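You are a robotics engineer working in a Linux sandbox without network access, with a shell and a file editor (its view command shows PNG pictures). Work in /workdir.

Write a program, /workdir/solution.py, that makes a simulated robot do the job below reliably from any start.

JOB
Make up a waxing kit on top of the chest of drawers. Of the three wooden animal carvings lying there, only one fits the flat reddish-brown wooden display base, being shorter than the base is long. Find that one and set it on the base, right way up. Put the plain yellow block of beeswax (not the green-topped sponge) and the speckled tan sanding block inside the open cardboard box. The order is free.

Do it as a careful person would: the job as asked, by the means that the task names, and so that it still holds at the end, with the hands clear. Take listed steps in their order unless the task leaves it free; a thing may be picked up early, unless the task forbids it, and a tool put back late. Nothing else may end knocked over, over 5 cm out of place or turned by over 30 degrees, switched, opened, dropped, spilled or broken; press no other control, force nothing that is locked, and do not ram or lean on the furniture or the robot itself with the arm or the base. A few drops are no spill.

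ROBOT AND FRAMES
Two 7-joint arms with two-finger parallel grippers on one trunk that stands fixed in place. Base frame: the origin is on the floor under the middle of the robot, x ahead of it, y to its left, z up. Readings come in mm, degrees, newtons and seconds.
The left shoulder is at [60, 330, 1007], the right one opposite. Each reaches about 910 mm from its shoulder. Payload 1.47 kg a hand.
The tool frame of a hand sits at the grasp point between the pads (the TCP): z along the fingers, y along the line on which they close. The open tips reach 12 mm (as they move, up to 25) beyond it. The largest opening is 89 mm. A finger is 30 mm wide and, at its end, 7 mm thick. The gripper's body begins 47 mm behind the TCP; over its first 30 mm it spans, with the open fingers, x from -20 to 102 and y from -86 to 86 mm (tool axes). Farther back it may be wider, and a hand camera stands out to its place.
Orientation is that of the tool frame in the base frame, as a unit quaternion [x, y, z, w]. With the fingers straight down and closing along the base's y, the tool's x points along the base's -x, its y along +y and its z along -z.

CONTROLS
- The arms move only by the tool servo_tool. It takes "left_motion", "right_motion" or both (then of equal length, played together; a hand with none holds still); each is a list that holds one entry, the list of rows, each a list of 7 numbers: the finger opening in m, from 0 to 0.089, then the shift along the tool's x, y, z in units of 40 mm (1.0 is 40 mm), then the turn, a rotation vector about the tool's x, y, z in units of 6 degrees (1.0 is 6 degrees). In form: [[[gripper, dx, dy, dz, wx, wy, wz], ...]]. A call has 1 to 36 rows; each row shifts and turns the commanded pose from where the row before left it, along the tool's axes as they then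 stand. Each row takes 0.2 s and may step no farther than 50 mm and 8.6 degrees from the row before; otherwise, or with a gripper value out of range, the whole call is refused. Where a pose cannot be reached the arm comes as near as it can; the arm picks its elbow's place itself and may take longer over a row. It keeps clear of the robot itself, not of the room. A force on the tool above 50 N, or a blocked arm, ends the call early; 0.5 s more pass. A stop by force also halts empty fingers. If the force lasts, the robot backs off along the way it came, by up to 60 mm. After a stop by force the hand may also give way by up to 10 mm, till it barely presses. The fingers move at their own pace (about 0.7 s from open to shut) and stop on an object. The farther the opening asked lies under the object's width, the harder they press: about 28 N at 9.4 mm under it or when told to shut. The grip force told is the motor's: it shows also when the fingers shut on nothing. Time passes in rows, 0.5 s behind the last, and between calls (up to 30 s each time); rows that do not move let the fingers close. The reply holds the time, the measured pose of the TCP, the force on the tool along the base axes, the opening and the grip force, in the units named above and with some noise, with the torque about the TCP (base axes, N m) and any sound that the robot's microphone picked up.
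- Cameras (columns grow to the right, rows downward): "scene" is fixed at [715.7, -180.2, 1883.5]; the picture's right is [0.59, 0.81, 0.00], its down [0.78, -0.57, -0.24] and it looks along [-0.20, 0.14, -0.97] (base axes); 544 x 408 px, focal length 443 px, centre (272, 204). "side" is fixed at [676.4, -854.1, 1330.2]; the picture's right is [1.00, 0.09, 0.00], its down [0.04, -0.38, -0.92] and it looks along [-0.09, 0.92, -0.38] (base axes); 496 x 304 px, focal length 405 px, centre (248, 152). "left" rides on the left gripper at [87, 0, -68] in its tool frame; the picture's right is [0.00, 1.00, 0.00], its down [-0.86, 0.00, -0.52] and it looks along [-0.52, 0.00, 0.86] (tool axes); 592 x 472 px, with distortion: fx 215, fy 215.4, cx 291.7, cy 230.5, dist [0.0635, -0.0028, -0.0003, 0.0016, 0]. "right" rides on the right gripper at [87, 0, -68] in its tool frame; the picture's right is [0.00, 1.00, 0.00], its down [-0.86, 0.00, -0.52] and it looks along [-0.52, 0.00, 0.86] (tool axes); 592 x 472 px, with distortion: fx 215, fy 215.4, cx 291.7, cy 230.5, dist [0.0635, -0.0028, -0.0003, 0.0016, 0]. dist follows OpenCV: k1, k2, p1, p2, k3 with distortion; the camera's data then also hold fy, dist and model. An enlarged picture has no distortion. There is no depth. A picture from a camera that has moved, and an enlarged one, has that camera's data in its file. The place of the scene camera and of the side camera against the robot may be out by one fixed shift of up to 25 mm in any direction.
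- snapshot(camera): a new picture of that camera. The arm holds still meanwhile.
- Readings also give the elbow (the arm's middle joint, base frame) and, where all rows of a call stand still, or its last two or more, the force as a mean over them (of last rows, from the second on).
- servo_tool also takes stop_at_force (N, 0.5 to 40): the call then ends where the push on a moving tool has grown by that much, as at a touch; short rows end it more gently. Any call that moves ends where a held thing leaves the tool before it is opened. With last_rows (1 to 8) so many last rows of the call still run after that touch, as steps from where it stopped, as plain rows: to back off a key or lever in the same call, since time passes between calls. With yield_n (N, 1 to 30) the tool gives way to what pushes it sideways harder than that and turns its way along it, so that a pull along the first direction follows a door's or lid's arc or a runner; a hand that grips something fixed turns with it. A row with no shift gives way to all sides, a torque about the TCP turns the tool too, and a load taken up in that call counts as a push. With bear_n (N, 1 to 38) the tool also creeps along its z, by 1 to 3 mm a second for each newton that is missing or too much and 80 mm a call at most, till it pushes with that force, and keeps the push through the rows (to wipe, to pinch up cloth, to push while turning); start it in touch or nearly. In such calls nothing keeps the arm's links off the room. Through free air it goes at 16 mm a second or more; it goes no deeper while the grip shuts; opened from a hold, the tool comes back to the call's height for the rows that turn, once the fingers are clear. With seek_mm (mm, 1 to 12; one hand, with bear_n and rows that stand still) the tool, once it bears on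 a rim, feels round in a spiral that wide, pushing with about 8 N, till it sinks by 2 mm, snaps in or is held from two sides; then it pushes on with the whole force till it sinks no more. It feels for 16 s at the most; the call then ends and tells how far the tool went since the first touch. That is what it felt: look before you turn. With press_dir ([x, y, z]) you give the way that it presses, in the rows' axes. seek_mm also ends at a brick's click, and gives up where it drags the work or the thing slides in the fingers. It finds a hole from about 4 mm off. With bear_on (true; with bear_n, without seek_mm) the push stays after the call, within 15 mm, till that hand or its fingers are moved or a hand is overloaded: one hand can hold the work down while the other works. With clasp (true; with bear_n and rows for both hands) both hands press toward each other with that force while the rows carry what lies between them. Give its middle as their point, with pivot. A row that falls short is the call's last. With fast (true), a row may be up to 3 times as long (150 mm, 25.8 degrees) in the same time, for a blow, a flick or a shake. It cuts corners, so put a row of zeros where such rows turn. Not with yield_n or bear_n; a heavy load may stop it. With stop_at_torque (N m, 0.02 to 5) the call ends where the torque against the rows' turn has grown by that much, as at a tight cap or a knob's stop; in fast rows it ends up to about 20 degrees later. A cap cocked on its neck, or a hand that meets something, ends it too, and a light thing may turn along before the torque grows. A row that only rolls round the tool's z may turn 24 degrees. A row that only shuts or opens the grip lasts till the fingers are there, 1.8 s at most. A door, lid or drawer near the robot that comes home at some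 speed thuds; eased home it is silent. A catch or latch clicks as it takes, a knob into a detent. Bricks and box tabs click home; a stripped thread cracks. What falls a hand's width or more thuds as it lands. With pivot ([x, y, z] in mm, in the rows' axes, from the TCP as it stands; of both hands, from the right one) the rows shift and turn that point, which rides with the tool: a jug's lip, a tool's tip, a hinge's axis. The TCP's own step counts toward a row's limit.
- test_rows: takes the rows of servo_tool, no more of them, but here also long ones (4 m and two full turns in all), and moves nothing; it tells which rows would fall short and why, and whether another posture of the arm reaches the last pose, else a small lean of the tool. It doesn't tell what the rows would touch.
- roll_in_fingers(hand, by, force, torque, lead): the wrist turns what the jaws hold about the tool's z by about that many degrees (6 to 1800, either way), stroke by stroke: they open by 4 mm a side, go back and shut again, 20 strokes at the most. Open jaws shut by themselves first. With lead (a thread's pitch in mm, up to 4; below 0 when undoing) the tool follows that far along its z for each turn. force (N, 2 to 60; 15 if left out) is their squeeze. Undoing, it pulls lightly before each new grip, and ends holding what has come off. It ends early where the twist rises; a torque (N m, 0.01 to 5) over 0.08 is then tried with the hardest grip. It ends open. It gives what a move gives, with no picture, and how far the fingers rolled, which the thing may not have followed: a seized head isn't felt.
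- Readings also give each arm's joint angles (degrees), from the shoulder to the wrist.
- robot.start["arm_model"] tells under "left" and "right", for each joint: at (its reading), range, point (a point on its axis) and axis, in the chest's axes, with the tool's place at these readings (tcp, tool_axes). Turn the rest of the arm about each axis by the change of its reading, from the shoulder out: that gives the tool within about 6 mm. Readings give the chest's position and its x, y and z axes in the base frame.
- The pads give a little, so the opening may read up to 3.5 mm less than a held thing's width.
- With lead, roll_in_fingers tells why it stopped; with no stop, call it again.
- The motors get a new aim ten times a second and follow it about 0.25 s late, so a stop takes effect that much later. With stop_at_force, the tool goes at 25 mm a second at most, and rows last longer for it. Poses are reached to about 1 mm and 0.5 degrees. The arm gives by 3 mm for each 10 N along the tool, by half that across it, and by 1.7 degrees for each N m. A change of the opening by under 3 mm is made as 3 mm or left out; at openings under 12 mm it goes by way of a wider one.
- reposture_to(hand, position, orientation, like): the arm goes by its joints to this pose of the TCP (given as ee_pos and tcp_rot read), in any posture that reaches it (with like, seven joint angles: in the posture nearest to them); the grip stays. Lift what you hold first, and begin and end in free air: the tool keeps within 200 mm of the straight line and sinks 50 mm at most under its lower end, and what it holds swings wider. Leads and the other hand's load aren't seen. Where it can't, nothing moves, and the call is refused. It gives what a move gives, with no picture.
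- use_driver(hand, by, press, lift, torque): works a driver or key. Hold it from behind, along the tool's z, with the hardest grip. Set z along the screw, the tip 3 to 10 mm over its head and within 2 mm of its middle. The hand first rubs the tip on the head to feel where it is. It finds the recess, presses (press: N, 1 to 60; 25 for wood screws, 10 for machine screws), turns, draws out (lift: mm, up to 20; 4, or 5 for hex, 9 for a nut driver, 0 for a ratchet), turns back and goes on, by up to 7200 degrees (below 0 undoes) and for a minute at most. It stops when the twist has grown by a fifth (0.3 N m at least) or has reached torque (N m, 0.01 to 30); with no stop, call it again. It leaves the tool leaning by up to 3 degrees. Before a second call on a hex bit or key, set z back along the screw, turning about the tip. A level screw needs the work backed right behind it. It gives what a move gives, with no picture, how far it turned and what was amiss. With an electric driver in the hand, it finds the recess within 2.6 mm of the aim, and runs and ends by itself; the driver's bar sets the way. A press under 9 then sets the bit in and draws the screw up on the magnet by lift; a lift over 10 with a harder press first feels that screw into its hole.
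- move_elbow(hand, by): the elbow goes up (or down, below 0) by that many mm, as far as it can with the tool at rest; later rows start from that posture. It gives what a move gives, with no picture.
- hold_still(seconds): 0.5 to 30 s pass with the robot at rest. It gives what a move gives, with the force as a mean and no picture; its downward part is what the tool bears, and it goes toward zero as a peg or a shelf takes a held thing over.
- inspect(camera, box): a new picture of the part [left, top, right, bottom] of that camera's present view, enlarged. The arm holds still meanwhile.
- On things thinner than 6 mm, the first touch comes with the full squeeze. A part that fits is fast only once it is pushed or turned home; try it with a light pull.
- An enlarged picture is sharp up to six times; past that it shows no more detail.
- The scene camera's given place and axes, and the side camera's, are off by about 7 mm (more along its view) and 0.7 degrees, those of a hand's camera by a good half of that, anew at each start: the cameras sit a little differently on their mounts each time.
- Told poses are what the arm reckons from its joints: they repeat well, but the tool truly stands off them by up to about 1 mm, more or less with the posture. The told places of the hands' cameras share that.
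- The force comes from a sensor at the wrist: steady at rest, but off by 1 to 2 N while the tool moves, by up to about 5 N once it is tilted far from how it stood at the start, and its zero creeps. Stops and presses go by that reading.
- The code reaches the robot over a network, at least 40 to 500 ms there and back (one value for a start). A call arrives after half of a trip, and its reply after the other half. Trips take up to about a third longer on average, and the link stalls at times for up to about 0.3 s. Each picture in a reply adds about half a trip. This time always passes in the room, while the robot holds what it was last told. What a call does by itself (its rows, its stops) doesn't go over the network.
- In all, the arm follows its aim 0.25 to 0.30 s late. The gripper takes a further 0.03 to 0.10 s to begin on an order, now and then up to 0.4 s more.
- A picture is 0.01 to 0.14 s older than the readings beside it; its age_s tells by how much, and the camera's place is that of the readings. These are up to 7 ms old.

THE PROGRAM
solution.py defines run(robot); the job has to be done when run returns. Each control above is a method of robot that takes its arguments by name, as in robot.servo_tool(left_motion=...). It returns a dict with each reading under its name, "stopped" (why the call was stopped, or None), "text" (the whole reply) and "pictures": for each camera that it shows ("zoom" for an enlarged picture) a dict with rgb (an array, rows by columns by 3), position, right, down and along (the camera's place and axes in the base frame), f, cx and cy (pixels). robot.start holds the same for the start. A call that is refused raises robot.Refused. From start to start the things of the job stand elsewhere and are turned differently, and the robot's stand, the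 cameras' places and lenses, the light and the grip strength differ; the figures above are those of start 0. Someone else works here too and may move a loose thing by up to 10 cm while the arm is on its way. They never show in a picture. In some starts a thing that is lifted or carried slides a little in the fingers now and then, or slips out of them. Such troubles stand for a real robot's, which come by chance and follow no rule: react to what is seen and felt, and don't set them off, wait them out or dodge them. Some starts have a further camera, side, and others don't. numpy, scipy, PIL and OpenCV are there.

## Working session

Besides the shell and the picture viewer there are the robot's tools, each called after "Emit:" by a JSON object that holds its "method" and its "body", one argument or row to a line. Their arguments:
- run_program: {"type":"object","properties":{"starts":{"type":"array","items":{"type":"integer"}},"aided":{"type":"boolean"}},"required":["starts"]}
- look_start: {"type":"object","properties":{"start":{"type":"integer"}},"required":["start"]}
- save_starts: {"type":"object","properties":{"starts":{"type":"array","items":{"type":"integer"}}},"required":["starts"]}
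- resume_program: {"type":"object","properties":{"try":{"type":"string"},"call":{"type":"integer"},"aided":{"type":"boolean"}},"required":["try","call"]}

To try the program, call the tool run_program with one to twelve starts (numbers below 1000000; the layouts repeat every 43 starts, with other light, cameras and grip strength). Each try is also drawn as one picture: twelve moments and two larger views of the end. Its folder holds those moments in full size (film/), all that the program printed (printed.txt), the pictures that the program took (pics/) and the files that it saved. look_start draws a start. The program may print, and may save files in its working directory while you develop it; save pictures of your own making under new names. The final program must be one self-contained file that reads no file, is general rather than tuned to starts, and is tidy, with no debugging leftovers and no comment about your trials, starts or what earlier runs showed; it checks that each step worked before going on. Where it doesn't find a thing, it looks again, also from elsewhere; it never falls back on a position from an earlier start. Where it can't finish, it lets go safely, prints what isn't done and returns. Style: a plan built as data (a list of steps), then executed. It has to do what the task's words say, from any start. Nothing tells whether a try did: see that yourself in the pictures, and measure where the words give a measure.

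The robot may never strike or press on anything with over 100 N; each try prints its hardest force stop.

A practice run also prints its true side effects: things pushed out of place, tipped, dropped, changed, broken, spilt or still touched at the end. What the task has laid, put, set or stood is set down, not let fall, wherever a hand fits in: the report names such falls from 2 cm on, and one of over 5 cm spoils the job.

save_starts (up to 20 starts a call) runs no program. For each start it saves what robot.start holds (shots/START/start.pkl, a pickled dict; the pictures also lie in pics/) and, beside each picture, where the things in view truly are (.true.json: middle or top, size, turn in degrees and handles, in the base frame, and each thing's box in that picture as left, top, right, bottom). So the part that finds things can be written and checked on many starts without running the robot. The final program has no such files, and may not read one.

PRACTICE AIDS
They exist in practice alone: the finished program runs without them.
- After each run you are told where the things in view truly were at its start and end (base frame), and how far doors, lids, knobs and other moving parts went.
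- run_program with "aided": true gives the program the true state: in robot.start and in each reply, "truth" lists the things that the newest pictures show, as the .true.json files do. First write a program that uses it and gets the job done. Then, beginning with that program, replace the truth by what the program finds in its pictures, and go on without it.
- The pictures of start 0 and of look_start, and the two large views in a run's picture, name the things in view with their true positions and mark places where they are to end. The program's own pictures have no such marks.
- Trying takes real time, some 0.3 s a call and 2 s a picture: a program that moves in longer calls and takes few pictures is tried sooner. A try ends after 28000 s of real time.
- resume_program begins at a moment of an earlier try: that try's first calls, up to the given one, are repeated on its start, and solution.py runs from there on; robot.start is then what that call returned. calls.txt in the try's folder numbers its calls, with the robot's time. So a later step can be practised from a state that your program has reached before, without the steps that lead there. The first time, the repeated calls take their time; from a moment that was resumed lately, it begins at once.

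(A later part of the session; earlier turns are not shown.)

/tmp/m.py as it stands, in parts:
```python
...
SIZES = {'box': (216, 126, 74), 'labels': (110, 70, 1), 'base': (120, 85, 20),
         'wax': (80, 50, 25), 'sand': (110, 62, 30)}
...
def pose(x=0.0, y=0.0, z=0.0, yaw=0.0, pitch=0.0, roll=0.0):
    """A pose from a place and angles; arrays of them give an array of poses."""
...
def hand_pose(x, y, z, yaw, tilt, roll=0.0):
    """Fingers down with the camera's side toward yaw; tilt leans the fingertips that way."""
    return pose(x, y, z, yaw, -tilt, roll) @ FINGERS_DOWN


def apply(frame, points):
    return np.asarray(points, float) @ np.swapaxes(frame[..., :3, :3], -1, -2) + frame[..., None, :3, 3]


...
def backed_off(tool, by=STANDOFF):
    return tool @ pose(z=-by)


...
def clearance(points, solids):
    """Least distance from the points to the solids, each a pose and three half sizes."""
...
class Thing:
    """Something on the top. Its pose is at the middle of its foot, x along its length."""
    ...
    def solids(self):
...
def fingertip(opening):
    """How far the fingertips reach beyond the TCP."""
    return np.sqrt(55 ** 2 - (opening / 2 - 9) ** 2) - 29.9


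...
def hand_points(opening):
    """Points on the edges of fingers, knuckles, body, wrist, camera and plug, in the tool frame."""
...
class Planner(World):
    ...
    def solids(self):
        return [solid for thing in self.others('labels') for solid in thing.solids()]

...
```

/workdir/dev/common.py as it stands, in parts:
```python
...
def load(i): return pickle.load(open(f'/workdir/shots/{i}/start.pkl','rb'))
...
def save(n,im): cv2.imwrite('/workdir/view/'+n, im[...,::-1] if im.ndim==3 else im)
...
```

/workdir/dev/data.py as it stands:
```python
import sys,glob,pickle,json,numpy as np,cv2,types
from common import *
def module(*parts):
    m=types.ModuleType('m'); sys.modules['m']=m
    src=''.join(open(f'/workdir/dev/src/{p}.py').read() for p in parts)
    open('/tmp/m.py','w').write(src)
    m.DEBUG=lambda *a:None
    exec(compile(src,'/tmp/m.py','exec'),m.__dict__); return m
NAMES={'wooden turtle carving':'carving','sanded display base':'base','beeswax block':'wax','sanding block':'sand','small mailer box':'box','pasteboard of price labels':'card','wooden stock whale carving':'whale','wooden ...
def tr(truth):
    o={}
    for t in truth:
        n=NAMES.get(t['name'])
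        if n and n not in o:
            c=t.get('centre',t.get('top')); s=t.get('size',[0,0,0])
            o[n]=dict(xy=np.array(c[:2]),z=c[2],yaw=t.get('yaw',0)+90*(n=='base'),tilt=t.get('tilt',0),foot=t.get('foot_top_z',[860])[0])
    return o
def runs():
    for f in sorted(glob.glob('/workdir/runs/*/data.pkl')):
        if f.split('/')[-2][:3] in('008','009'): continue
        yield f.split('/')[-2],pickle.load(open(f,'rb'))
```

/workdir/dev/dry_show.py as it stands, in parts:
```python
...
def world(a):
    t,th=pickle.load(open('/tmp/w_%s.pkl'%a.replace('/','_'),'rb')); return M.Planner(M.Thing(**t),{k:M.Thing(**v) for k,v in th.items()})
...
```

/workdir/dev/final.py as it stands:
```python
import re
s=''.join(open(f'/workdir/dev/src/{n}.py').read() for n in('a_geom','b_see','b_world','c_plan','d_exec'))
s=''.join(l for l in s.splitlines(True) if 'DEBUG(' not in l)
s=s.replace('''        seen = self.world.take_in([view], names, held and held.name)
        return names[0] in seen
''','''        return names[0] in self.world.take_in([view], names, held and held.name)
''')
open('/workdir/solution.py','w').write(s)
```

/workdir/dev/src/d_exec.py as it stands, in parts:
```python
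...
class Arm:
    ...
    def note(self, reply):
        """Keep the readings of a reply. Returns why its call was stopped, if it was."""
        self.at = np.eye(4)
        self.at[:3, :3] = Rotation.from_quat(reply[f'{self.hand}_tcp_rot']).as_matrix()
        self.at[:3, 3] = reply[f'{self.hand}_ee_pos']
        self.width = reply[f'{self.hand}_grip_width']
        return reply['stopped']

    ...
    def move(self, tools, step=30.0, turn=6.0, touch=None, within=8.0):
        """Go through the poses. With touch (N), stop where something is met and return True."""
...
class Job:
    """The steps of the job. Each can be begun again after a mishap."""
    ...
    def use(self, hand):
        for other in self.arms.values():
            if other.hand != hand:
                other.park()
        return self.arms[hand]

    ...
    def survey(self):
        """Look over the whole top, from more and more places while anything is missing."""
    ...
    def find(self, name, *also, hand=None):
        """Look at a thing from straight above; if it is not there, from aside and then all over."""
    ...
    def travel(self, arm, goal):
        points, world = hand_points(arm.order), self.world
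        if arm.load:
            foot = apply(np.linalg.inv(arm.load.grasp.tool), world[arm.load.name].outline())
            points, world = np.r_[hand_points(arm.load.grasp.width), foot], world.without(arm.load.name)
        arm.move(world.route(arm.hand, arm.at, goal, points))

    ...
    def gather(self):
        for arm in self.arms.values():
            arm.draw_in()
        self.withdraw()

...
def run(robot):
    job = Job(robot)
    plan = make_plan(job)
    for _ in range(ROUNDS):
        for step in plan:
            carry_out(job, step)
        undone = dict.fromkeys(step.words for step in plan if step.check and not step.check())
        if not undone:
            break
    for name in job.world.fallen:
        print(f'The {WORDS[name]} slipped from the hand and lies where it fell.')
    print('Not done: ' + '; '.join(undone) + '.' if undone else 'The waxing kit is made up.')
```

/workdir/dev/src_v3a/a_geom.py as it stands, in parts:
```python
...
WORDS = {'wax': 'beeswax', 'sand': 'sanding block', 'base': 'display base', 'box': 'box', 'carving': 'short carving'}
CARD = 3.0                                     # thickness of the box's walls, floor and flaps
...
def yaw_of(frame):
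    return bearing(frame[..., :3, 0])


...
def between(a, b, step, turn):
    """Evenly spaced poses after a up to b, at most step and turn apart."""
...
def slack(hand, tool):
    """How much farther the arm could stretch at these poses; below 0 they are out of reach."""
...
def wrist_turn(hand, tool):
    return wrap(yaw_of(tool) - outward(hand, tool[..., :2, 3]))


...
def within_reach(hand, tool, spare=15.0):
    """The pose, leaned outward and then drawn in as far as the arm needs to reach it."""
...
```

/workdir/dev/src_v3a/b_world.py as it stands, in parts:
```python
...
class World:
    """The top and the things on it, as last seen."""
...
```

```bash
cd /workdir/dev; cat > t_regrip.py <<'E'
from data import *
M=module('a_geom','b_see','b_world','c_plan','d_exec')
from itertools import product
box=M.Thing('box',M.pose(0,0,860),M.SIZES['box']); S=box.solids()
for name in ('sand','wax'):
    size=M.SIZES[name]; print(name)
    for a in (0,10,20,30,40,50,60,75,90):
        row=[]
        half=(size[0]*abs(np.sin(np.radians(a)))+size[1]*np.cos(np.radians(a)))/2
        for y in (0,8,16,24,32):
            if half+y>60.5: row.append('    .    '); continue
            b=M.Thing(name,M.pose(0,y,863,a),size); best=(-99,)
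            for turn,skew,tilt,back,roll in product((0,180,90,270),(0,12,-12,24,-24,32,-32),(0,15,28),(0,18,-18,32,-32),(0,8,-8)):
                w=size[1-turn//90%2]; t=np.radians(abs(skew)); need=w/np.cos(t)+30*np.tan(t)+5
                if need>M.OPEN or abs(back)>size[turn//90%2]/2-12: continue
                depth=10
                tips=M.pose(yaw=turn)@M.hand_pose(back,0,size[2]-depth,skew,tilt,roll)
                tool=b.at@M.backed_off(tips,M.fingertip(w))
                c=M.clearance(M.apply(M.backed_off(tool,np.array([0,20,40,60,90])),M.hand_points(round(need))),S)
                if c>best[0]: best=(c,skew,turn)
            row.append('%4.0f s%3d'%best[:2]+('L' if best[2]%180 else ' '))
        print(a,row)
E
time python t_regrip.py
```

```text
sand
0 ['  -1 s  0 ', '  -1 s-12 ', '  -1 s  0 ', '  -1 s-24 ', '    .    ']
10 ['  -1 s 24 ', '  -1 s-24 ', '  -1 s-24 ', '    .    ', '    .    ']
20 ['  -1 s 24 ', '   0 s 24 ', '    .    ', '    .    ', '    .    ']
30 ['   1 s 24 ', '    .    ', '    .    ', '    .    ', '    .    ']
40 ['   6 s 24 ', '    .    ', '    .    ', '    .    ', '    .    ']
50 ['    .    ', '    .    ', '    .    ', '    .    ', '    .    ']
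60 ['    .    ', '    .    ', '    .    ', '    .    ', '    .    ']
75 ['    .    ', '    .    ', '    .    ', '    .    ', '    .    ']
90 ['  15 s  0 ', '    .    ', '    .    ', '    .    ', '    .    ']
wax
0 ['  -1 s  0L', '   3 s  0L', '   6 s  0L', '   9 s  0L', '   7 s  0L']
10 ['  -1 s 24 ', '   1 s  0L', '   5 s  0L', '   7 s  0L', '    .    ']
20 ['   0 s 32 ', '   2 s 24 ', '   4 s  0L', '    .    ', '    .    ']
30 ['   2 s 32 ', '   1 s 32 ', '   1 s 32 ', '    .    ', '    .    ']
40 ['   8 s 32 ', '   9 s 32 ', '    .    ', '    .    ', '    .    ']
50 ['  10 s 24 ', '  12 s 32 ', '    .    ', '    .    ', '    .    ']
60 ['  12 s 32 ', '  15 s 32 ', '    .    ', '    .    ', '    .    ']
75 ['  12 s 12 ', '  12 s 12 ', '    .    ', '    .    ', '    .    ']
90 ['  13 s  0 ', '  14 s  0 ', '  12 s  0 ', '    .    ', '    .    ']
real	0m30.862s
user	0m30.539s
sys	0m0.089s
```

```bash
cd /workdir/dev; cat > src/z_exp.py <<'E'

def rel(robot, arm):
    r = robot.snapshot(camera=arm.hand); T = {t['name']: t for t in r.get('truth', ())}
    print({n: (np.round(t.get('centre', t.get('top'))).tolist(), round(t['yaw'], 1)) for n, t in T.items() if n in ('sanding block', 'small mailer box')})

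def run(robot):
    robot.start['pictures'] = {h: robot.snapshot(camera=h)['pictures'][h] for h in ('left', 'right')}
    job = Job(robot); world = job.world
    World.missing = lambda self: [n for n in WORDS if n not in self.things and n != 'carving']
    job.gather(); job.survey(); job.find('box'); job.find('sand')
    arm = job.use('right'); rel(robot, arm)
    box, block = world['box'], world['sand']
    lies = np.linalg.inv(box.at) @ block.at
    print('lies', lies[:3, 3].round(), yaw_of(lies))
    at = min((block.at, block.at @ pose(yaw=180)), key=lambda a: abs(wrist_turn('right', a)))
    boxat = min((box.at, box.at @ pose(yaw=180)), key=lambda a: abs(wrist_turn('right', a)))
    lies = np.linalg.inv(boxat) @ at
    sense = np.sign(yaw_of(lies)); goal = boxat @ pose(lies[0, 3], 0, CARD, sense * 36)
    tips = backed_off(hand_pose(-25, 0, 30, 0, 0), fingertip(0))
    for t in (at @ tips, goal @ tips): print('slack', slack('right', t), 'clear', clearance(apply(t, hand_points(0)), box.solids()))
    arm.order = 0
    job.travel(arm, within_reach('right', pose(z=90) @ at @ tips))
    print(arm.move([pose(z=20) @ at @ tips, pose(z=-5) @ at @ tips], step=3, touch=4), (arm.at[:3, 3] - (at @ tips)[:3, 3]).round(1))
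    dz = arm.at[2, 3] - (at @ tips)[2, 3]
    path = [arm.at] + list(between(arm.at, pose(z=dz) @ goal @ tips, 2, 2.5))
    steps = np.linalg.inv(path[:-1]) @ path[1:]
    rows = np.c_[steps[:, :3, 3] / 40, Rotation.from_matrix(steps[:, :3, :3]).as_rotvec(degrees=True) / 6]
    r = robot.servo_tool(right_motion=[[[0.0, *map(float, row)] for row in np.r_[np.zeros((3, 6)), rows]]], bear_n=4)
    arm.note(r); print(r['right_force'], r['stopped'])
    arm.move([pose(z=90) @ arm.at], step=10)
    job.find('sand', hand='right'); rel(robot, arm)
    lies = np.linalg.inv(world['box'].at) @ world['sand'].at
    print('lies', lies[:3, 3].round(), yaw_of(lies))
E
cd src; cat a_geom.py b_see.py b_world.py c_plan.py d_exec.py z_exp.py | grep -v "DEBUG(" > /workdir/solution.py; python -m py_compile /workdir/solution.py
```

```text
(no output)
```

Emit:
{"method": "resume_program", "body": {
  "try": "038_start11052",
  "call": 90,
  "aided": true
}}

```text
start 11052: the program crashed; ended at 231 s after 27 calls; force stops 0; side effects: mailer was pushed out of place; sander was dropped, not set down; sanding block was let fall 15 cm into its place; picture: runs/039_start11052/film.png
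truly, at the start (base frame, mm): wooden turtle carving middle [575.0, 112.0, 872.0], turned 178.0 degrees; sanded display base middle [761.0, 145.0, 870.0], turned 33.0 degrees; beeswax block middle [541.0, -374.0, 872.0], turned 106.0 degrees; small mailer box top [832.0, -142.0, 863.0], turned -27.0 degrees; sanding block middle [762.0, -335.0, 875.0], turned 106.0 degrees; turtle price label middle [572.0, -48.0, 861.0], turned -90.0 degrees; dolphin price label middle [572.0, -98.0, 861.0], turned -90.0 degrees; whale price label middle [604.0, -48.0, 861.0], turned -90.0 degrees; pasteboard of price labels middle [588.0, -73.0, 861.0], turned 0.0 degrees; shark price label middle [604.0, -98.0, 861.0], turned -90.0 degrees
truly, at the end (base frame, mm): wooden turtle carving middle [764.0, 144.0, 892.0], turned 123.0 degrees; sanded display base middle [761.0, 145.0, 870.0], turned 34.0 degrees; beeswax block middle [541.0, -374.0, 872.0], turned 106.0 degrees; small mailer box top [758.0, -191.0, 863.0], turned -36.0 degrees; sanding block middle [751.0, -202.0, 879.0], turned -28.0 degrees; small mailer box front long flap middle [716.0, -250.0, 973.0], turned to 104.1 degrees (shut 0.0, open 110.0); small mailer box back long flap middle [799.0, -134.0, 973.0], turned to 100.0 degrees (shut 0.0, open 110.0); small mailer box first short flap middle [664.0, -124.0, 968.0], turned to 101.2 degrees (shut 0.0, open 110.0); small mailer box middle [758.0, -191.0, 897.0], turned -36.0 degrees; small mailer box second short flap middle [853.0, -259.0, 968.0], turned to 102.0 degrees (shut 0.0, open 110.0); shark price label middle [604.0, -98.0, 861.0], turned -90.0 degrees; dolphin price label middle [572.0, -98.0, 861.0], turned -90.0 degrees; pasteboard of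 price labels middle [588.0, -73.0, 861.0], turned 0.0 degrees; whale price label middle [604.0, -48.0, 861.0], turned -90.0 degrees; turtle price label middle [572.0, -48.0, 861.0], turned -90.0 degrees; top chest drawer middle [677.0, 80.0, 730.0], slid to 0.0 (shut 0.0, open 393.0)
truly, parts that move: small mailer box first short flap turns from 0 (shut) to 110 (open) degrees: 98 at the start, 98 to 101.5 on the way, 101.2 at the end; small mailer box back long flap turns from 0 (shut) to 110 (open) degrees: 100 at the start, 100 to 100 on the way, 100 at the end; small mailer box front long flap turns from 0 (shut) to 110 (open) degrees: 104 at the start, 104 to 104.1 on the way, 104.1 at the end; small mailer box second short flap turns from 0 (shut) to 110 (open) degrees: 102 at the start, 102 to 102 on the way, 102 at the end; top chest drawer slides from 0 (shut) to 393 (open) mm: 0 at the start, 0 to 0 on the way, 0 at the end; second chest drawer slides from 0 (shut) to 393 (open) mm: 0 at the start, 0 to 0 on the way, 0 at the end
{'small mailer box': ([758.0, -191.0, 897.0], -36.0), 'sanding block': ([751.0, -199.0, 879.0], -30.0)}
lies [3. 9. 3.] 4.999999999999995
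slack 20.60363323432773 clear 2.4150567868639854
slack 20.062972320200174 clear 2.2097596210989607
True [0.2 0.1 0.9]
[0.7, 1.2, 4.0] None
Traceback (most recent call last):
  File "solution.py", line 1630, in run
    arm.move([pose(z=90) @ arm.at], step=10)
    ~~~~~~~~^^^^^^^^^^^^^^^^^^^^^^^^^^^^^^^^
  File "solution.py", line 1226, in move
    raise Trouble(f'the {self.hand} arm fell short by {distance:.0f} mm and {angle:.0f} degrees')
<run_path>.Trouble: the right arm fell short by 23 mm and 0 degrees
```

```bash
cd /workdir/dev; python - <<'E'
p='src/d_exec.py'; s=open(p).read()
old=s[s.index("        undone = dict.fromkeys(step.words"):]
new='''        undone = list(dict.fromkeys(step.words for step in plan if step.check and not step.check()))
        if not undone:
            break
    undone += [f'set down the {WORDS[name]}, which slipped and lies where it fell' for name in job.world.fallen]
    print('Not done: ' + '; '.join(undone) + '.' if undone else 'The waxing kit is made up.')
'''
open(p,'w').write(s.replace(old,new))
E
python final.py; python -m py_compile ../solution.py && echo compiled; awk 'length>120' ../solution.py; grep -n -i -E "debug|trial|truth|pickle|open\(" ../solution.py; cp ../solution.py final_v6.py; diff final_v5.py final_v6.py; python dry.py "[0,5,16]" "[1,101]"
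```

```text
compiled
1594c1594
<         undone = dict.fromkeys(step.words for step in plan if step.check and not step.check())
---
>         undone = list(dict.fromkeys(step.words for step in plan if step.check and not step.check()))
1597,1598c1597
<     for name in job.world.fallen:
<         print(f'The {WORDS[name]} slipped from the hand and lies where it fell.')
---
>     undone += [f'set down the {WORDS[name]}, which slipped and lies where it fell' for name in job.world.fallen]
0/1 ok carving:l shift ~wax shift wax:r box:r 141 sand:r wax:r box:r 139 t1 sl18 cl-1wax 6s 
5/1 ok carving:l shift ~wax shift wax:r box:r 146 sand:r wax:r box:r 150 t0 sl16 cl-1sand 6s 
16/1 ok carving:l shift ~sand box:l 83 sand:r ~wax wax:r box:l 82 t1 sl16 cl-1wax 4s 
0/101 ok ~carving carving:l !carving carving:l shift ~wax shift wax:r box:r 154 ~sand sand:r wax:r !wax wax:r !wax box:l 74 shift wax:l wax:r box:l t1 sl17 cl-1wax 15s 
5/101 ok carving:l !carving carving:l !carving carving:l shift ~wax box:r 144 sand:r !sand sand:r wax:r !wax wax:r !wax wax:r box:r 141 t0 sl19 cl-1wax 4s 
16/101 ok ~carving carving:l !carving carving:l shift ~sand shift sand:r !sand shift sand:r box:r 108 sand:r wax:r !wax wax:r box:r 109 t2 sl16 cl-1wax 8s 
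0 failed of 6
```

Emit:
{"method": "run_program", "body": {
  "starts": [11095,12067,12193,12319,12445,12571,12697,12823,13075,13201,13327,13451]
}}

```text
start 11095: the program ran to its end; ended at 337 s after 167 calls; force stops 0; side effects: none; picture: runs/040_start11095/film.png
truly, at the start (base frame, mm): wooden turtle carving middle [575.0, 112.0, 872.0], turned 178.0 degrees; sanded display base middle [761.0, 145.0, 870.0], turned 33.0 degrees; beeswax block middle [541.0, -374.0, 872.0], turned 106.0 degrees; small mailer box top [832.0, -142.0, 863.0], turned -27.0 degrees; sanding block middle [762.0, -335.0, 875.0], turned 106.0 degrees; turtle price label middle [572.0, -48.0, 861.0], turned -90.0 degrees; whale price label middle [604.0, -48.0, 861.0], turned -90.0 degrees; pasteboard of price labels middle [588.0, -73.0, 861.0], turned 0.0 degrees; dolphin price label middle [572.0, -98.0, 861.0], turned -90.0 degrees; shark price label middle [604.0, -98.0, 861.0], turned -90.0 degrees; small mailer box first short flap middle [730.0, -90.0, 969.0], turned to 98.0 degrees (shut 0.0, open 110.0)
truly, at the end (base frame, mm): wooden turtle carving middle [763.0, 144.0, 892.0], turned 128.0 degrees; sanded display base middle [761.0, 145.0, 870.0], turned 34.0 degrees; beeswax block middle [884.0, -168.0, 876.0], turned -161.0 degrees; small mailer box top [831.0, -142.0, 863.0], turned -27.0 degrees; sanding block middle [798.0, -126.0, 879.0], turned -168.0 degrees
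truly, parts that move: small mailer box first short flap turns from 0 (shut) to 110 (open) degrees: 98 at the start, 98 to 101.1 on the way, 101.1 at the end; small mailer box back long flap turns from 0 (shut) to 110 (open) degrees: 100 at the start, 100 to 100.1 on the way, 100.1 at the end; small mailer box front long flap turns from 0 (shut) to 110 (open) degrees: 104 at the start, 104 to 104.5 on the way, 104.5 at the end; small mailer box second short flap turns from 0 (shut) to 110 (open) degrees: 102 at the start, 102 to 102.1 on the way, 102.1 at the end; top chest drawer slides from 0 (shut) to 393 (open) mm: 0 at the start, 0 to 0 on the way, 0 at the end; second chest drawer slides from 0 (shut) to 393 (open) mm: 0 at the start, 0 to 0 on the way, 0 at the end
Trying to set the carving that fits on the display base: the short carving slipped out of the fingers.
The waxing kit is made up.

start 12067: the program ran to its end; ended at 262 s after 149 calls; force stops 0; side effects: none; picture: runs/040_start12067/film.png
truly, at the start (base frame, mm): wooden turtle carving middle [579.0, 5.0, 872.0], turned 128.0 degrees; sanded display base middle [785.0, 81.0, 870.0], turned -140.0 degrees; beeswax block middle [747.0, -393.0, 872.0], turned 153.0 degrees; small mailer box top [854.0, -198.0, 863.0], turned -139.0 degrees; sanding block middle [559.0, -346.0, 875.0], turned 136.0 degrees; turtle price label middle [572.0, -107.0, 861.0], turned -90.0 degrees; whale price label middle [604.0, -107.0, 861.0], turned -90.0 degrees; dolphin price label middle [572.0, -157.0, 861.0], turned -90.0 degrees; pasteboard of price labels middle [588.0, -132.0, 861.0], turned 0.0 degrees; wooden stock whale carving middle [630.0, 258.0, 879.0], turned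 0.0 degrees; shark price label middle [604.0, -157.0, 861.0], turned -90.0 degrees
truly, at the end (base frame, mm): wooden turtle carving middle [788.0, 80.0, 892.0], turned 130.0 degrees; sanded display base middle [785.0, 81.0, 870.0], turned -140.0 degrees; beeswax block middle [901.0, -163.0, 876.0], turned 174.0 degrees; small mailer box top [854.0, -197.0, 863.0], turned -139.0 degrees; sanding block middle [826.0, -224.0, 879.0], turned -179.0 degrees
truly, parts that move: small mailer box front long flap turns from 0 (shut) to 110 (open) degrees: 104 at the start, 100.9 to 104 on the way, 100.9 at the end; small mailer box second short flap turns from 0 (shut) to 110 (open) degrees: 102 at the start, 102 to 102.1 on the way, 102.1 at the end; small mailer box back long flap turns from 0 (shut) to 110 (open) degrees: 100 at the start, 100 to 100.1 on the way, 100.1 at the end; small mailer box first short flap turns from 0 (shut) to 110 (open) degrees: 98 at the start, 98 to 99.2 on the way, 99.2 at the end; top chest drawer slides from 0 (shut) to 393 (open) mm: 0 at the start, 0 to 0 on the way, 0 at the end
Trying to set the carving that fits on the display base: the short carving is not where it was.
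The waxing kit is made up.

start 12193: the program ran to its end; ended at 439 s after 235 calls; force stops 0; side effects: none; picture: runs/040_start12193/film.png
truly, at the start (base frame, mm): wooden turtle carving middle [591.0, 90.0, 872.0], turned -97.0 degrees; sanded display base middle [781.0, 184.0, 870.0], turned -20.0 degrees; beeswax block middle [649.0, -189.0, 872.0], turned 180.0 degrees; small mailer box top [848.0, 22.0, 863.0], turned 174.0 degrees; sanding block middle [731.0, -353.0, 875.0], turned -39.0 degrees; turtle price label middle [572.0, -25.0, 861.0], turned -90.0 degrees; whale price label middle [604.0, -25.0, 861.0], turned -90.0 degrees; pasteboard of price labels middle [588.0, -50.0, 861.0], turned 0.0 degrees; dolphin price label middle [572.0, -75.0, 861.0], turned -90.0 degrees; small mailer box second short flap middle [732.0, 34.0, 968.0], turned to 102.0 degrees (shut 0.0, open 110.0); shark price label middle [604.0, -75.0, 861.0], turned -90.0 degrees
truly, at the end (base frame, mm): wooden turtle carving middle [782.0, 184.0, 892.0], turned -85.0 degrees; sanded display base middle [781.0, 184.0, 870.0], turned -20.0 degrees; beeswax block middle [907.0, 25.0, 876.0], turned -140.0 degrees; small mailer box top [846.0, 27.0, 863.0], turned 173.0 degrees; sanding block middle [808.0, 32.0, 879.0], turned 33.0 degrees
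truly, parts that move: small mailer box second short flap turns from 0 (shut) to 110 (open) degrees: 102 at the start, 100.6 to 102 on the way, 100.6 at the end; small mailer box front long flap turns from 0 (shut) to 110 (open) degrees: 104 at the start, 104 to 104.2 on the way, 104.2 at the end; small mailer box back long flap turns from 0 (shut) to 110 (open) degrees: 100 at the start, 99.9 to 100 on the way, 100 at the end; small mailer box first short flap turns from 0 (shut) to 110 (open) degrees: 98 at the start, 98 to 99.4 on the way, 99.4 at the end; top chest drawer slides from 0 (shut) to 393 (open) mm: 0 at the start, 0 to 0 on the way, 0 at the end
Trying to set the carving that fits on the display base: the short carving slipped out of the fingers.
Trying to put the sanding block in the box: the sanding block is not where it was.
Trying to put the sanding block in the box: the sanding block slipped out of the fingers.
Trying to put the sanding block in the box: the sanding block slipped out of the fingers.
Trying to put the beeswax in the box: the beeswax slipped out of the fingers.
The waxing kit is made up.

start 12319: the program ran to its end; ended at 399 s after 186 calls; force stops 0; side effects: none; picture: runs/040_start12319/film.png
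truly, at the start (base frame, mm): wooden turtle carving middle [595.0, 40.0, 872.0], turned -103.0 degrees; sanded display base middle [819.0, 143.0, 870.0], turned 81.0 degrees; beeswax block middle [734.0, -139.0, 872.0], turned 128.0 degrees; small mailer box top [878.0, -145.0, 863.0], turned 99.0 degrees; sanding block middle [762.0, -381.0, 875.0], turned -89.0 degrees; turtle price label middle [622.0, -73.0, 861.0], turned -90.0 degrees
truly, at the end (base frame, mm): wooden turtle carving middle [817.0, 144.0, 892.0], turned -9.0 degrees; sanded display base middle [819.0, 143.0, 870.0], turned 81.0 degrees; beeswax block middle [870.0, -87.0, 876.0], turned 53.0 degrees; small mailer box top [875.0, -148.0, 863.0], turned 100.0 degrees; sanding block middle [884.0, -187.0, 879.0], turned -119.0 degrees
truly, parts that move: small mailer box back long flap turns from 0 (shut) to 110 (open) degrees: 100 at the start, 100 to 100.1 on the way, 100.1 at the end; small mailer box second short flap turns from 0 (shut) to 110 (open) degrees: 102 at the start, 102 to 102 on the way, 102 at the end; small mailer box front long flap turns from 0 (shut) to 110 (open) degrees: 104 at the start, 104 to 105.7 on the way, 105.7 at the end; small mailer box first short flap turns from 0 (shut) to 110 (open) degrees: 98 at the start, 98 to 101.4 on the way, 101 at the end; top chest drawer slides from 0 (shut) to 393 (open) mm: 0 at the start, 0 to 0 on the way, 0 at the end; second chest drawer slides from 0 (shut) to 393 (open) mm: 0 at the start, 0 to 0 on the way, 0 at the end
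Trying to set the carving that fits on the display base: the fingers closed to 0 mm on the short carving.
The waxing kit is made up.

start 12445: the program ran to its end; ended at 416 s after 189 calls; force stops 0; side effects: none; picture: runs/040_start12445/film.png
truly, at the start (base frame, mm): wooden turtle carving middle [688.0, 197.0, 872.0], turned -28.0 degrees; sanded display base middle [858.0, 180.0, 870.0], turned -110.0 degrees; beeswax block middle [783.0, 21.0, 872.0], turned 38.0 degrees; small mailer box top [892.0, -232.0, 863.0], turned -111.0 degrees; sanding block middle [643.0, -268.0, 875.0], turned 7.0 degrees; dolphin price label middle [652.0, -45.0, 861.0], turned -90.0 degrees; turtle price label middle [652.0, 5.0, 861.0], turned -90.0 degrees; pasteboard of price labels middle [668.0, -20.0, 861.0], turned 0.0 degrees; shark price label middle [684.0, -45.0, 861.0], turned -90.0 degrees
truly, at the end (base frame, mm): wooden turtle carving middle [857.0, 181.0, 892.0], turned -21.0 degrees; sanded display base middle [858.0, 180.0, 870.0], turned -110.0 degrees; beeswax block middle [914.0, -177.0, 876.0], turned 22.0 degrees; small mailer box top [890.0, -230.0, 863.0], turned -111.0 degrees; sanding block middle [876.0, -266.0, 879.0], turned 29.0 degrees
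truly, parts that move: small mailer box front long flap turns from 0 (shut) to 110 (open) degrees: 104 at the start, 104 to 104.1 on the way, 104.1 at the end; small mailer box second short flap turns from 0 (shut) to 110 (open) degrees: 102 at the start, 100.9 to 102 on the way, 101.1 at the end; small mailer box first short flap turns from 0 (shut) to 110 (open) degrees: 98 at the start, 98 to 99.9 on the way, 99.9 at the end; small mailer box back long flap turns from 0 (shut) to 110 (open) degrees: 100 at the start, 100 to 100.1 on the way, 100.1 at the end; top chest drawer slides from 0 (shut) to 393 (open) mm: 0 at the start, 0 to 0 on the way, 0 at the end; second chest drawer slides from 0 (shut) to 393 (open) mm: 0 at the start, 0 to 0 on the way, 0 at the end
Trying to put the sanding block in the box: the sanding block is not where it was.
The waxing kit is made up.

start 12571: the program ran to its end; ended at 1169 s after 655 calls; force stops 0; side effects: mailer right was changed; sander was dropped, not set down; sanding block was let fall 11 cm into its place; picture: runs/040_start12571/film.png
truly, at the start (base frame, mm): wooden turtle carving middle [589.0, 127.0, 872.0], turned 34.0 degrees; sanded display base middle [785.0, 156.0, 870.0], turned -101.0 degrees; beeswax block middle [751.0, -261.0, 872.0], turned -13.0 degrees; small mailer box top [853.0, -83.0, 863.0], turned -151.0 degrees; sanding block middle [646.0, -310.0, 875.0], turned 104.0 degrees; dolphin price label middle [572.0, -89.0, 861.0], turned -90.0 degrees; turtle price label middle [572.0, -39.0, 861.0], turned -90.0 degrees; pasteboard of price labels middle [588.0, -64.0, 861.0], turned 0.0 degrees; shark price label middle [604.0, -89.0, 861.0], turned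 -90.0 degrees; whale price label middle [604.0, -39.0, 861.0], turned -90.0 degrees; small mailer box second short flap middle [751.0, -139.0, 968.0], turned to 102.0 degrees (shut 0.0, open 110.0)
truly, at the end (base frame, mm): wooden turtle carving middle [784.0, 157.0, 892.0], turned -7.0 degrees; sanded display base middle [785.0, 156.0, 870.0], turned -101.0 degrees; beeswax block middle [906.0, -63.0, 876.0], turned -18.0 degrees; small mailer box top [853.0, -85.0, 863.0], turned -151.0 degrees; sanding block middle [833.0, -128.0, 919.0], turned -25.0 degrees
truly, parts that move: small mailer box second short flap turns from 0 (shut) to 110 (open) degrees: 102 at the start, 62.4 to 102 on the way, 62.4 at the end; small mailer box front long flap turns from 0 (shut) to 110 (open) degrees: 104 at the start, 97.5 to 110.5 on the way, 101.3 at the end; small mailer box back long flap turns from 0 (shut) to 110 (open) degrees: 100 at the start, 100 to 100.2 on the way, 100.2 at the end; small mailer box first short flap turns from 0 (shut) to 110 (open) degrees: 98 at the start, 98 to 98.3 on the way, 98.3 at the end; top chest drawer slides from 0 (shut) to 393 (open) mm: 0 at the start, 0 to 0 on the way, 0 at the end; second chest drawer slides from 0 (shut) to 393 (open) mm: 0 at the start, 0 to 0 on the way, 0 at the end
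Trying to set the carving that fits on the display base: the short carving slipped out of the fingers.
Trying to put the sanding block in the box: the beeswax is not where it was.
Trying to put the sanding block in the box: the sanding block slipped out of the fingers.
Trying to put the sanding block in the box: the box is not where it was.
Trying to free the hands: the sanding block slipped out of the fingers.
Trying to put the sanding block in the box: the sanding block was not found.
Trying to put the sanding block in the box: the sanding block was not found.
Trying to put the sanding block in the box: the sanding block was not found.
Trying to put the sanding block in the box: the sanding block was not found.
Trying to put the sanding block in the box: the sanding block was not found.
Trying to put the sanding block in the box: the sanding block was not found.
Trying to put the sanding block in the box: the sanding block was not found.
Not done: set down the sanding block, which slipped and lies where it fell.

start 12697: the program ran to its end; ended at 480 s after 265 calls; force stops 0; side effects: none; picture: runs/040_start12697/film.png
truly, at the start (base frame, mm): wooden turtle carving middle [566.0, 101.0, 872.0], turned 65.0 degrees; sanded display base middle [782.0, 115.0, 870.0], turned 69.0 degrees; beeswax block middle [629.0, -246.0, 872.0], turned 4.0 degrees; small mailer box top [858.0, -165.0, 863.0], turned -179.0 degrees; sanding block middle [800.0, -376.0, 875.0], turned -28.0 degrees; turtle price label middle [572.0, -111.0, 861.0], turned -90.0 degrees; whale price label middle [604.0, -111.0, 861.0], turned -90.0 degrees; pasteboard of price labels middle [588.0, -136.0, 861.0], turned 0.0 degrees; dolphin price label middle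 [572.0, -161.0, 861.0], turned -90.0 degrees; wooden stock whale carving middle [630.0, 254.0, 879.0], turned 0.0 degrees; shark price label middle [604.0, -161.0, 861.0], turned -90.0 degrees
truly, at the end (base frame, mm): wooden turtle carving middle [781.0, 116.0, 892.0], turned -21.0 degrees; sanded display base middle [782.0, 115.0, 870.0], turned 69.0 degrees; beeswax block middle [914.0, -152.0, 876.0], turned 48.0 degrees; small mailer box top [858.0, -161.0, 863.0], turned -179.0 degrees; sanding block middle [818.0, -158.0, 879.0], turned 40.0 degrees
truly, parts that move: small mailer box second short flap turns from 0 (shut) to 110 (open) degrees: 102 at the start, 102 to 102.1 on the way, 102.1 at the end; small mailer box front long flap turns from 0 (shut) to 110 (open) degrees: 104 at the start, 100.8 to 106.4 on the way, 106.4 at the end; small mailer box back long flap turns from 0 (shut) to 110 (open) degrees: 100 at the start, 100 to 101.7 on the way, 101.7 at the end; top chest drawer slides from 0 (shut) to 393 (open) mm: 0 at the start, 0 to 0 on the way, 0 at the end; second chest drawer slides from 0 (shut) to 393 (open) mm: 0 at the start, 0 to 0 on the way, 0 at the end; small mailer box first short flap turns from 0 (shut) to 110 (open) degrees: 98 at the start, 98 to 98.1 on the way, 98.1 at the end
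Trying to set the carving that fits on the display base: the short carving slipped out of the fingers.
Trying to set the carving that fits on the display base: the short carving slipped out of the fingers.
Trying to put the sanding block in the box: the sanding block slipped out of the fingers.
Trying to put the sanding block in the box: the sanding block slipped out of the fingers.
Trying to put the sanding block in the box: the sanding block slipped out of the fingers.
Trying to put the beeswax in the box: the beeswax slipped out of the fingers.
The waxing kit is made up.

start 12823: the program ran to its end; ended at 321 s after 169 calls; force stops 0; side effects: none; picture: runs/040_start12823/film.png
truly, at the start (base frame, mm): wooden turtle carving middle [637.0, 81.0, 872.0], turned -148.0 degrees; sanded display base middle [793.0, 81.0, 870.0], turned 125.0 degrees; beeswax block middle [814.0, -304.0, 872.0], turned 99.0 degrees; small mailer box top [849.0, -124.0, 863.0], turned -78.0 degrees; sanding block middle [651.0, -365.0, 875.0], turned 180.0 degrees; dolphin price label middle [622.0, -148.0, 861.0], turned -90.0 degrees; turtle price label middle [622.0, -98.0, 861.0], turned -90.0 degrees; pasteboard of price labels middle [638.0, -123.0, 861.0], turned 0.0 degrees; shark price label middle [654.0, -148.0, 861.0], turned -90.0 degrees; whale price label middle [654.0, -98.0, 861.0], turned -90.0 degrees
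truly, at the end (base frame, mm): wooden turtle carving middle [796.0, 82.0, 892.0], turned -157.0 degrees; sanded display base middle [793.0, 81.0, 870.0], turned 125.0 degrees; beeswax block middle [839.0, -68.0, 876.0], turned 55.0 degrees; small mailer box top [846.0, -127.0, 863.0], turned -78.0 degrees; sanding block middle [856.0, -164.0, 879.0], turned -118.0 degrees
truly, parts that move: small mailer box first short flap turns from 0 (shut) to 110 (open) degrees: 98 at the start, 98 to 99.1 on the way, 99.1 at the end; small mailer box front long flap turns from 0 (shut) to 110 (open) degrees: 104 at the start, 104 to 104.1 on the way, 104.1 at the end; small mailer box back long flap turns from 0 (shut) to 110 (open) degrees: 100 at the start, 100 to 101.2 on the way, 101.2 at the end; small mailer box second short flap turns from 0 (shut) to 110 (open) degrees: 102 at the start, 100.8 to 102 on the way, 100.8 at the end; top chest drawer slides from 0 (shut) to 393 (open) mm: 0 at the start, 0 to 0 on the way, 0 at the end
The waxing kit is made up.

start 13075: the program ran to its end; ended at 317 s after 170 calls; force stops 0; side effects: none; picture: runs/040_start13075/film.png
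truly, at the start (base frame, mm): wooden turtle carving middle [594.0, 294.0, 872.0], turned -2.0 degrees; sanded display base middle [812.0, 266.0, 870.0], turned -95.0 degrees; beeswax block middle [639.0, -86.0, 872.0], turned 100.0 degrees; small mailer box top [872.0, -59.0, 863.0], turned 171.0 degrees; sanding block middle [586.0, -302.0, 875.0], turned 29.0 degrees; turtle price label middle [572.0, 53.0, 861.0], turned -90.0 degrees; dolphin price label middle [572.0, 3.0, 861.0], turned -90.0 degrees; pasteboard of price labels middle [588.0, 28.0, 861.0], turned 0.0 degrees; whale price label middle [604.0, 53.0, 861.0], turned -90.0 degrees
truly, at the end (base frame, mm): wooden turtle carving middle [810.0, 267.0, 892.0], turned -5.0 degrees; sanded display base middle [812.0, 266.0, 870.0], turned -95.0 degrees; beeswax block middle [927.0, -66.0, 876.0], turned 37.0 degrees; small mailer box top [869.0, -61.0, 863.0], turned 170.0 degrees; sanding block middle [832.0, -51.0, 879.0], turned 30.0 degrees
truly, parts that move: small mailer box second short flap turns from 0 (shut) to 110 (open) degrees: 102 at the start, 94 to 103.1 on the way, 100.7 at the end; small mailer box front long flap turns from 0 (shut) to 110 (open) degrees: 104 at the start, 104 to 104.2 on the way, 104.2 at the end; small mailer box back long flap turns from 0 (shut) to 110 (open) degrees: 100 at the start, 100 to 100.1 on the way, 100.1 at the end; top chest drawer slides from 0 (shut) to 393 (open) mm: 0 at the start, 0 to 0 on the way, 0 at the end; second chest drawer slides from 0 (shut) to 393 (open) mm: 0 at the start, 0 to 0 on the way, 0 at the end; small mailer box first short flap turns from 0 (shut) to 110 (open) degrees: 97.2 at the start, 97.2 to 98.9 on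 the way, 98.9 at the end
Trying to set the carving that fits on the display base: the short carving slipped out of the fingers.
The waxing kit is made up.

start 13201: the program ran to its end; ended at 302 s after 152 calls; force stops 0; side effects: none; picture: runs/040_start13201/film.png
truly, at the start (base frame, mm): wooden turtle carving middle [541.0, 139.0, 872.0], turned -35.0 degrees; sanded display base middle [700.0, 126.0, 870.0], turned 31.0 degrees; beeswax block middle [618.0, -212.0, 872.0], turned -72.0 degrees; small mailer box top [854.0, -121.0, 863.0], turned 124.0 degrees; sanding block middle [658.0, -303.0, 875.0], turned 2.0 degrees; dolphin price label middle [572.0, -112.0, 861.0], turned -90.0 degrees; turtle price label middle [572.0, -62.0, 861.0], turned -90.0 degrees; pasteboard of price labels middle [588.0, -87.0, 861.0], turned 0.0 degrees; shark price label middle [604.0, -112.0, 861.0], turned -90.0 degrees; whale price label middle [604.0, -62.0, 861.0], turned -90.0 degrees
truly, at the end (base frame, mm): wooden turtle carving middle [702.0, 128.0, 892.0], turned -59.0 degrees; sanded display base middle [700.0, 126.0, 870.0], turned 31.0 degrees; beeswax block middle [820.0, -73.0, 876.0], turned -104.0 degrees; small mailer box top [850.0, -119.0, 863.0], turned 123.0 degrees; sanding block middle [873.0, -150.0, 879.0], turned 83.0 degrees
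truly, parts that move: small mailer box second short flap turns from 0 (shut) to 110 (open) degrees: 102 at the start, 89.9 to 104.5 on the way, 101.2 at the end; small mailer box back long flap turns from 0 (shut) to 110 (open) degrees: 100 at the start, 100 to 103.1 on the way, 103.1 at the end; small mailer box front long flap turns from 0 (shut) to 110 (open) degrees: 104 at the start, 104 to 104.2 on the way, 104.2 at the end; small mailer box first short flap turns from 0 (shut) to 110 (open) degrees: 98 at the start, 97.9 to 98.3 on the way, 98.3 at the end; top chest drawer slides from 0 (shut) to 393 (open) mm: 0 at the start, 0 to 0 on the way, 0 at the end; second chest drawer slides from 0 (shut) to 393 (open) mm: 0 at the start, 0 to 0 on the way, 0 at the end
The waxing kit is made up.

start 13327: the program ran to its end; ended at 311 s after 171 calls; force stops 0; side effects: none; picture: runs/040_start13327/film.png
truly, at the start (base frame, mm): wooden turtle carving middle [628.0, 160.0, 872.0], turned -22.0 degrees; sanded display base middle [811.0, 150.0, 870.0], turned 113.0 degrees; beeswax block middle [764.0, -55.0, 872.0], turned -113.0 degrees; small mailer box top [827.0, -260.0, 863.0], turned 93.0 degrees; sanding block middle [659.0, -376.0, 875.0], turned 15.0 degrees; turtle price label middle [622.0, -60.0, 861.0], turned -90.0 degrees
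truly, at the end (base frame, mm): wooden turtle carving middle [811.0, 150.0, 892.0], turned 23.0 degrees; sanded display base middle [811.0, 150.0, 870.0], turned 113.0 degrees; beeswax block middle [833.0, -317.0, 876.0], turned 139.0 degrees; small mailer box top [825.0, -258.0, 863.0], turned 92.0 degrees; sanding block middle [825.0, -220.0, 879.0], turned -48.0 degrees
truly, parts that move: small mailer box second short flap turns from 0 (shut) to 110 (open) degrees: 102 at the start, 100.8 to 102 on the way, 100.9 at the end; small mailer box back long flap turns from 0 (shut) to 110 (open) degrees: 100 at the start, 99.9 to 100 on the way, 100 at the end; small mailer box front long flap turns from 0 (shut) to 110 (open) degrees: 104 at the start, 104 to 105.1 on the way, 105.1 at the end; small mailer box first short flap turns from 0 (shut) to 110 (open) degrees: 98 at the start, 98 to 98 on the way, 98 at the end; top chest drawer slides from 0 (shut) to 393 (open) mm: 0 at the start, 0 to 0 on the way, 0 at the end; second chest drawer slides from 0 (shut) to 393 (open) mm: 0 at the start, 0 to 0 on the way, 0 at the end
The waxing kit is made up.

start 13451: the program ran to its end; ended at 447 s after 211 calls; force stops 0; side effects: none; picture: runs/040_start13451/film.png
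truly, at the start (base frame, mm): wooden turtle carving middle [590.0, 104.0, 872.0], turned 95.0 degrees; sanded display base middle [842.0, 94.0, 870.0], turned 138.0 degrees; beeswax block middle [640.0, -368.0, 872.0], turned -31.0 degrees; small mailer box top [767.0, -151.0, 863.0], turned -93.0 degrees; sanding block middle [895.0, -401.0, 875.0], turned -125.0 degrees; small mailer box front long flap middle [694.0, -147.0, 973.0], turned to 104.0 degrees (shut 0.0, open 110.0)
truly, at the end (base frame, mm): wooden turtle carving middle [846.0, 94.0, 892.0], turned -152.0 degrees; sanded display base middle [842.0, 94.0, 870.0], turned 138.0 degrees; beeswax block middle [778.0, -94.0, 876.0], turned -141.0 degrees; small mailer box top [771.0, -153.0, 863.0], turned -94.0 degrees; sanding block middle [771.0, -189.0, 879.0], turned -134.0 degrees
truly, parts that move: small mailer box front long flap turns from 0 (shut) to 110 (open) degrees: 104 at the start, 104 to 104.2 on the way, 104.2 at the end; small mailer box first short flap turns from 0 (shut) to 110 (open) degrees: 98 at the start, 98 to 98.9 on the way, 98.9 at the end; small mailer box back long flap turns from 0 (shut) to 110 (open) degrees: 100 at the start, 100 to 100.1 on the way, 100.1 at the end; small mailer box second short flap turns from 0 (shut) to 110 (open) degrees: 102 at the start, 100.6 to 102 on the way, 100.7 at the end; top chest drawer slides from 0 (shut) to 393 (open) mm: 0 at the start, 0 to 0 on the way, 0 at the end
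Trying to put the sanding block in the box: the sanding block slipped out of the fingers.
The waxing kit is made up.
```

View /workdir/runs/040_start12571/film.png

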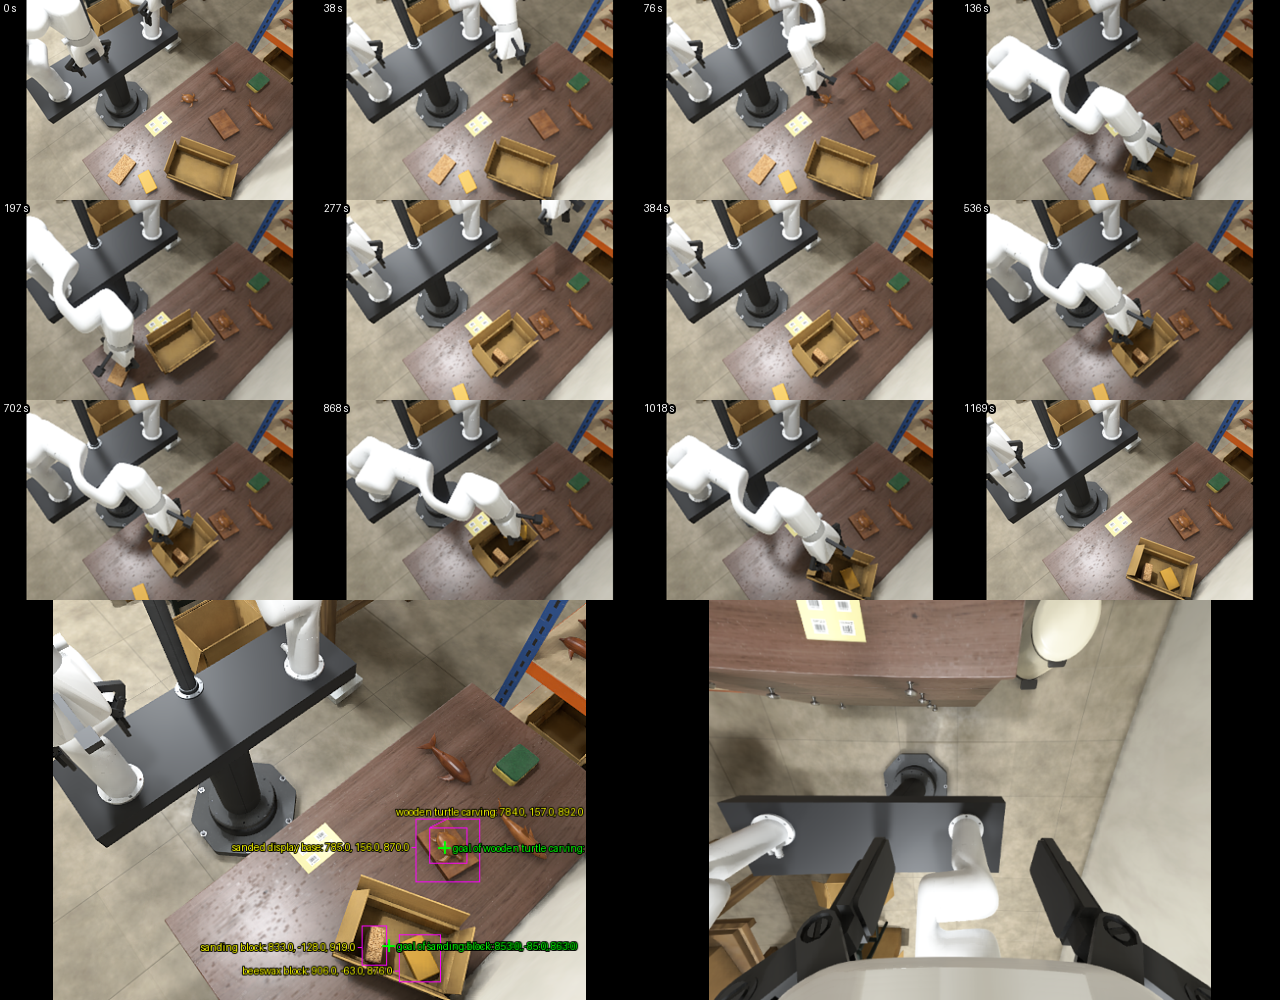

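```bash
cd /workdir; sed -n 95,175p runs/040_start12571/calls.txt | cut -c1-60 | paste - - ; ls runs/040_start12571/pics | grep png | tr '\n' ' ' | cut -c1-1200
```

```text
95 171.5 s servo_tool	96 172.9 s servo_tool
97 175.8 s reposture_to	98 177.0 s hold_still
99 177.3 s snapshot	100 184.3 s servo_tool
101 185.6 s hold_still	102 185.8 s snapshot
103 189.5 s servo_tool	104 191.5 s servo_tool
105 193.5 s servo_tool	106 195.1 s servo_tool
107 197.1 s servo_tool	108 198.6 s servo_tool
109 199.7 s servo_tool	110 202.4 s reposture_to
111 203.6 s hold_still	112 203.9 s snapshot
113 206.6 s reposture_to	114 207.9 s hold_still
115 208.1 s snapshot	116 210.0 s reposture_to
117 211.2 s hold_still	118 211.5 s snapshot
119 216.2 s servo_tool	120 217.5 s hold_still
121 217.7 s snapshot	122 221.3 s servo_tool
123 223.0 s servo_tool	124 224.8 s servo_tool
125 231.0 s servo_tool	126 232.2 s hold_still
127 232.5 s snapshot	128 235.2 s servo_tool
129 236.7 s servo_tool	130 237.9 s servo_tool
131 239.0 s servo_tool	132 240.6 s reposture_to
133 241.9 s hold_still	134 242.2 s snapshot
135 244.9 s reposture_to	136 246.2 s hold_still
137 246.4 s snapshot	138 248.8 s reposture_to
139 250.1 s hold_still	140 250.3 s snapshot
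141 253.7 s reposture_to	142 255.0 s hold_still
143 255.3 s snapshot	144 259.0 s reposture_to
145 261.2 s reposture_to	146 262.5 s hold_still
147 262.7 s snapshot	148 266.6 s reposture_to
149 268.8 s reposture_to	150 270.1 s hold_still
151 270.3 s snapshot	152 274.0 s reposture_to
153 275.9 s reposture_to	154 277.2 s hold_still
155 277.5 s snapshot	156 279.6 s reposture_to
157 282.1 s reposture_to	158 283.4 s hold_still
159 283.6 s snapshot	160 286.7 s reposture_to
161 287.9 s hold_still	162 288.2 s snapshot
163 292.7 s reposture_to	164 294.6 s reposture_to
165 295.9 s hold_still	166 296.1 s snapshot
167 298.1 s reposture_to	168 299.4 s hold_still
169 299.6 s snapshot	170 301.8 s reposture_to
171 303.9 s reposture_to	172 305.1 s hold_still
173 305.4 s snapshot	174 309.9 s reposture_to
175 311.2 s hold_still	
000_left.png 000_right.png 000_scene.png 000_side.png 006_scene.png 009_left.png 013_left.png 018_right.png 023_left.png 027_left.png 031_left.png 045_left.png 049_left.png 052_left.png 056_left.png 064_left.png 076_left.png 081_right.png 085_right.png 088_right.png 092_right.png 099_right.png 102_right.png 106_right.png 110_right.png 122_right.png 126_right.png 137_right.png 141_right.png 144_right.png 147_right.png 154_right.png 162_right.png 165_right.png 169_right.png 172_right.png 177_left.png 181_right.png 186_left.png 190_right.png 193_right.png 198_left.png 201_left.png 205_right.png 209_right.png 213_left.png 216_left.png 221_right.png 224_right.png 227_right.png 231_right.png 234_right.png 238_left.png 243_right.png 246_right.png 250_left.png 253_left.png 258_right.png 261_right.png 265_left.png 269_left.png 273_right.png 276_right.png 280_right.png 283_right.png 286_right.png 290_left.png 295_right.png 298_right.png 302_left.png 305_left.png 309_right.png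 313_right.png 317_left.png 320_left.png 324_right.png 327_right.png 331_right.png 334_right.png 337_right.png 341_left.png 345_right.png 349_right.png 353_left.png 356_left.png 360_right.png 363_right.png 368_left.png 3
```

```bash
cd /workdir/runs/040_start12571; python - <<'E'
from PIL import Image, ImageDraw
import json
ns=['110','122','126','137','141','144']
ns=['122','126','137','141','144','147']
W=Image.new('RGB',(592*3,472*2))
for k,n in enumerate(ns):
    im=Image.open(f'pics/{n}_right.png').convert('RGB'); ImageDraw.Draw(im).text((5,5),n,fill=(255,0,0)); W.paste(im,(592*(k%3),472*(k//3)))
    print(n,json.load(open(f'pics/{n}_right.json'))['position'])
W.save('/tmp/w.png')
E
ls pics | grep -E "^1[0-4].*png"
```

```text
122 [717.9, -73.4, 1187.7]
126 [658.0, -374.0, 1043.0]
137 [722.7, -74.0, 1188.0]
141 [768.4, -313.4, 1187.8]
144 [640.4, -321.8, 1188.0]
147 [676.3, -377.3, 1042.8]
102_right.png
106_right.png
110_right.png
122_right.png
126_right.png
137_right.png
141_right.png
144_right.png
147_right.png
```

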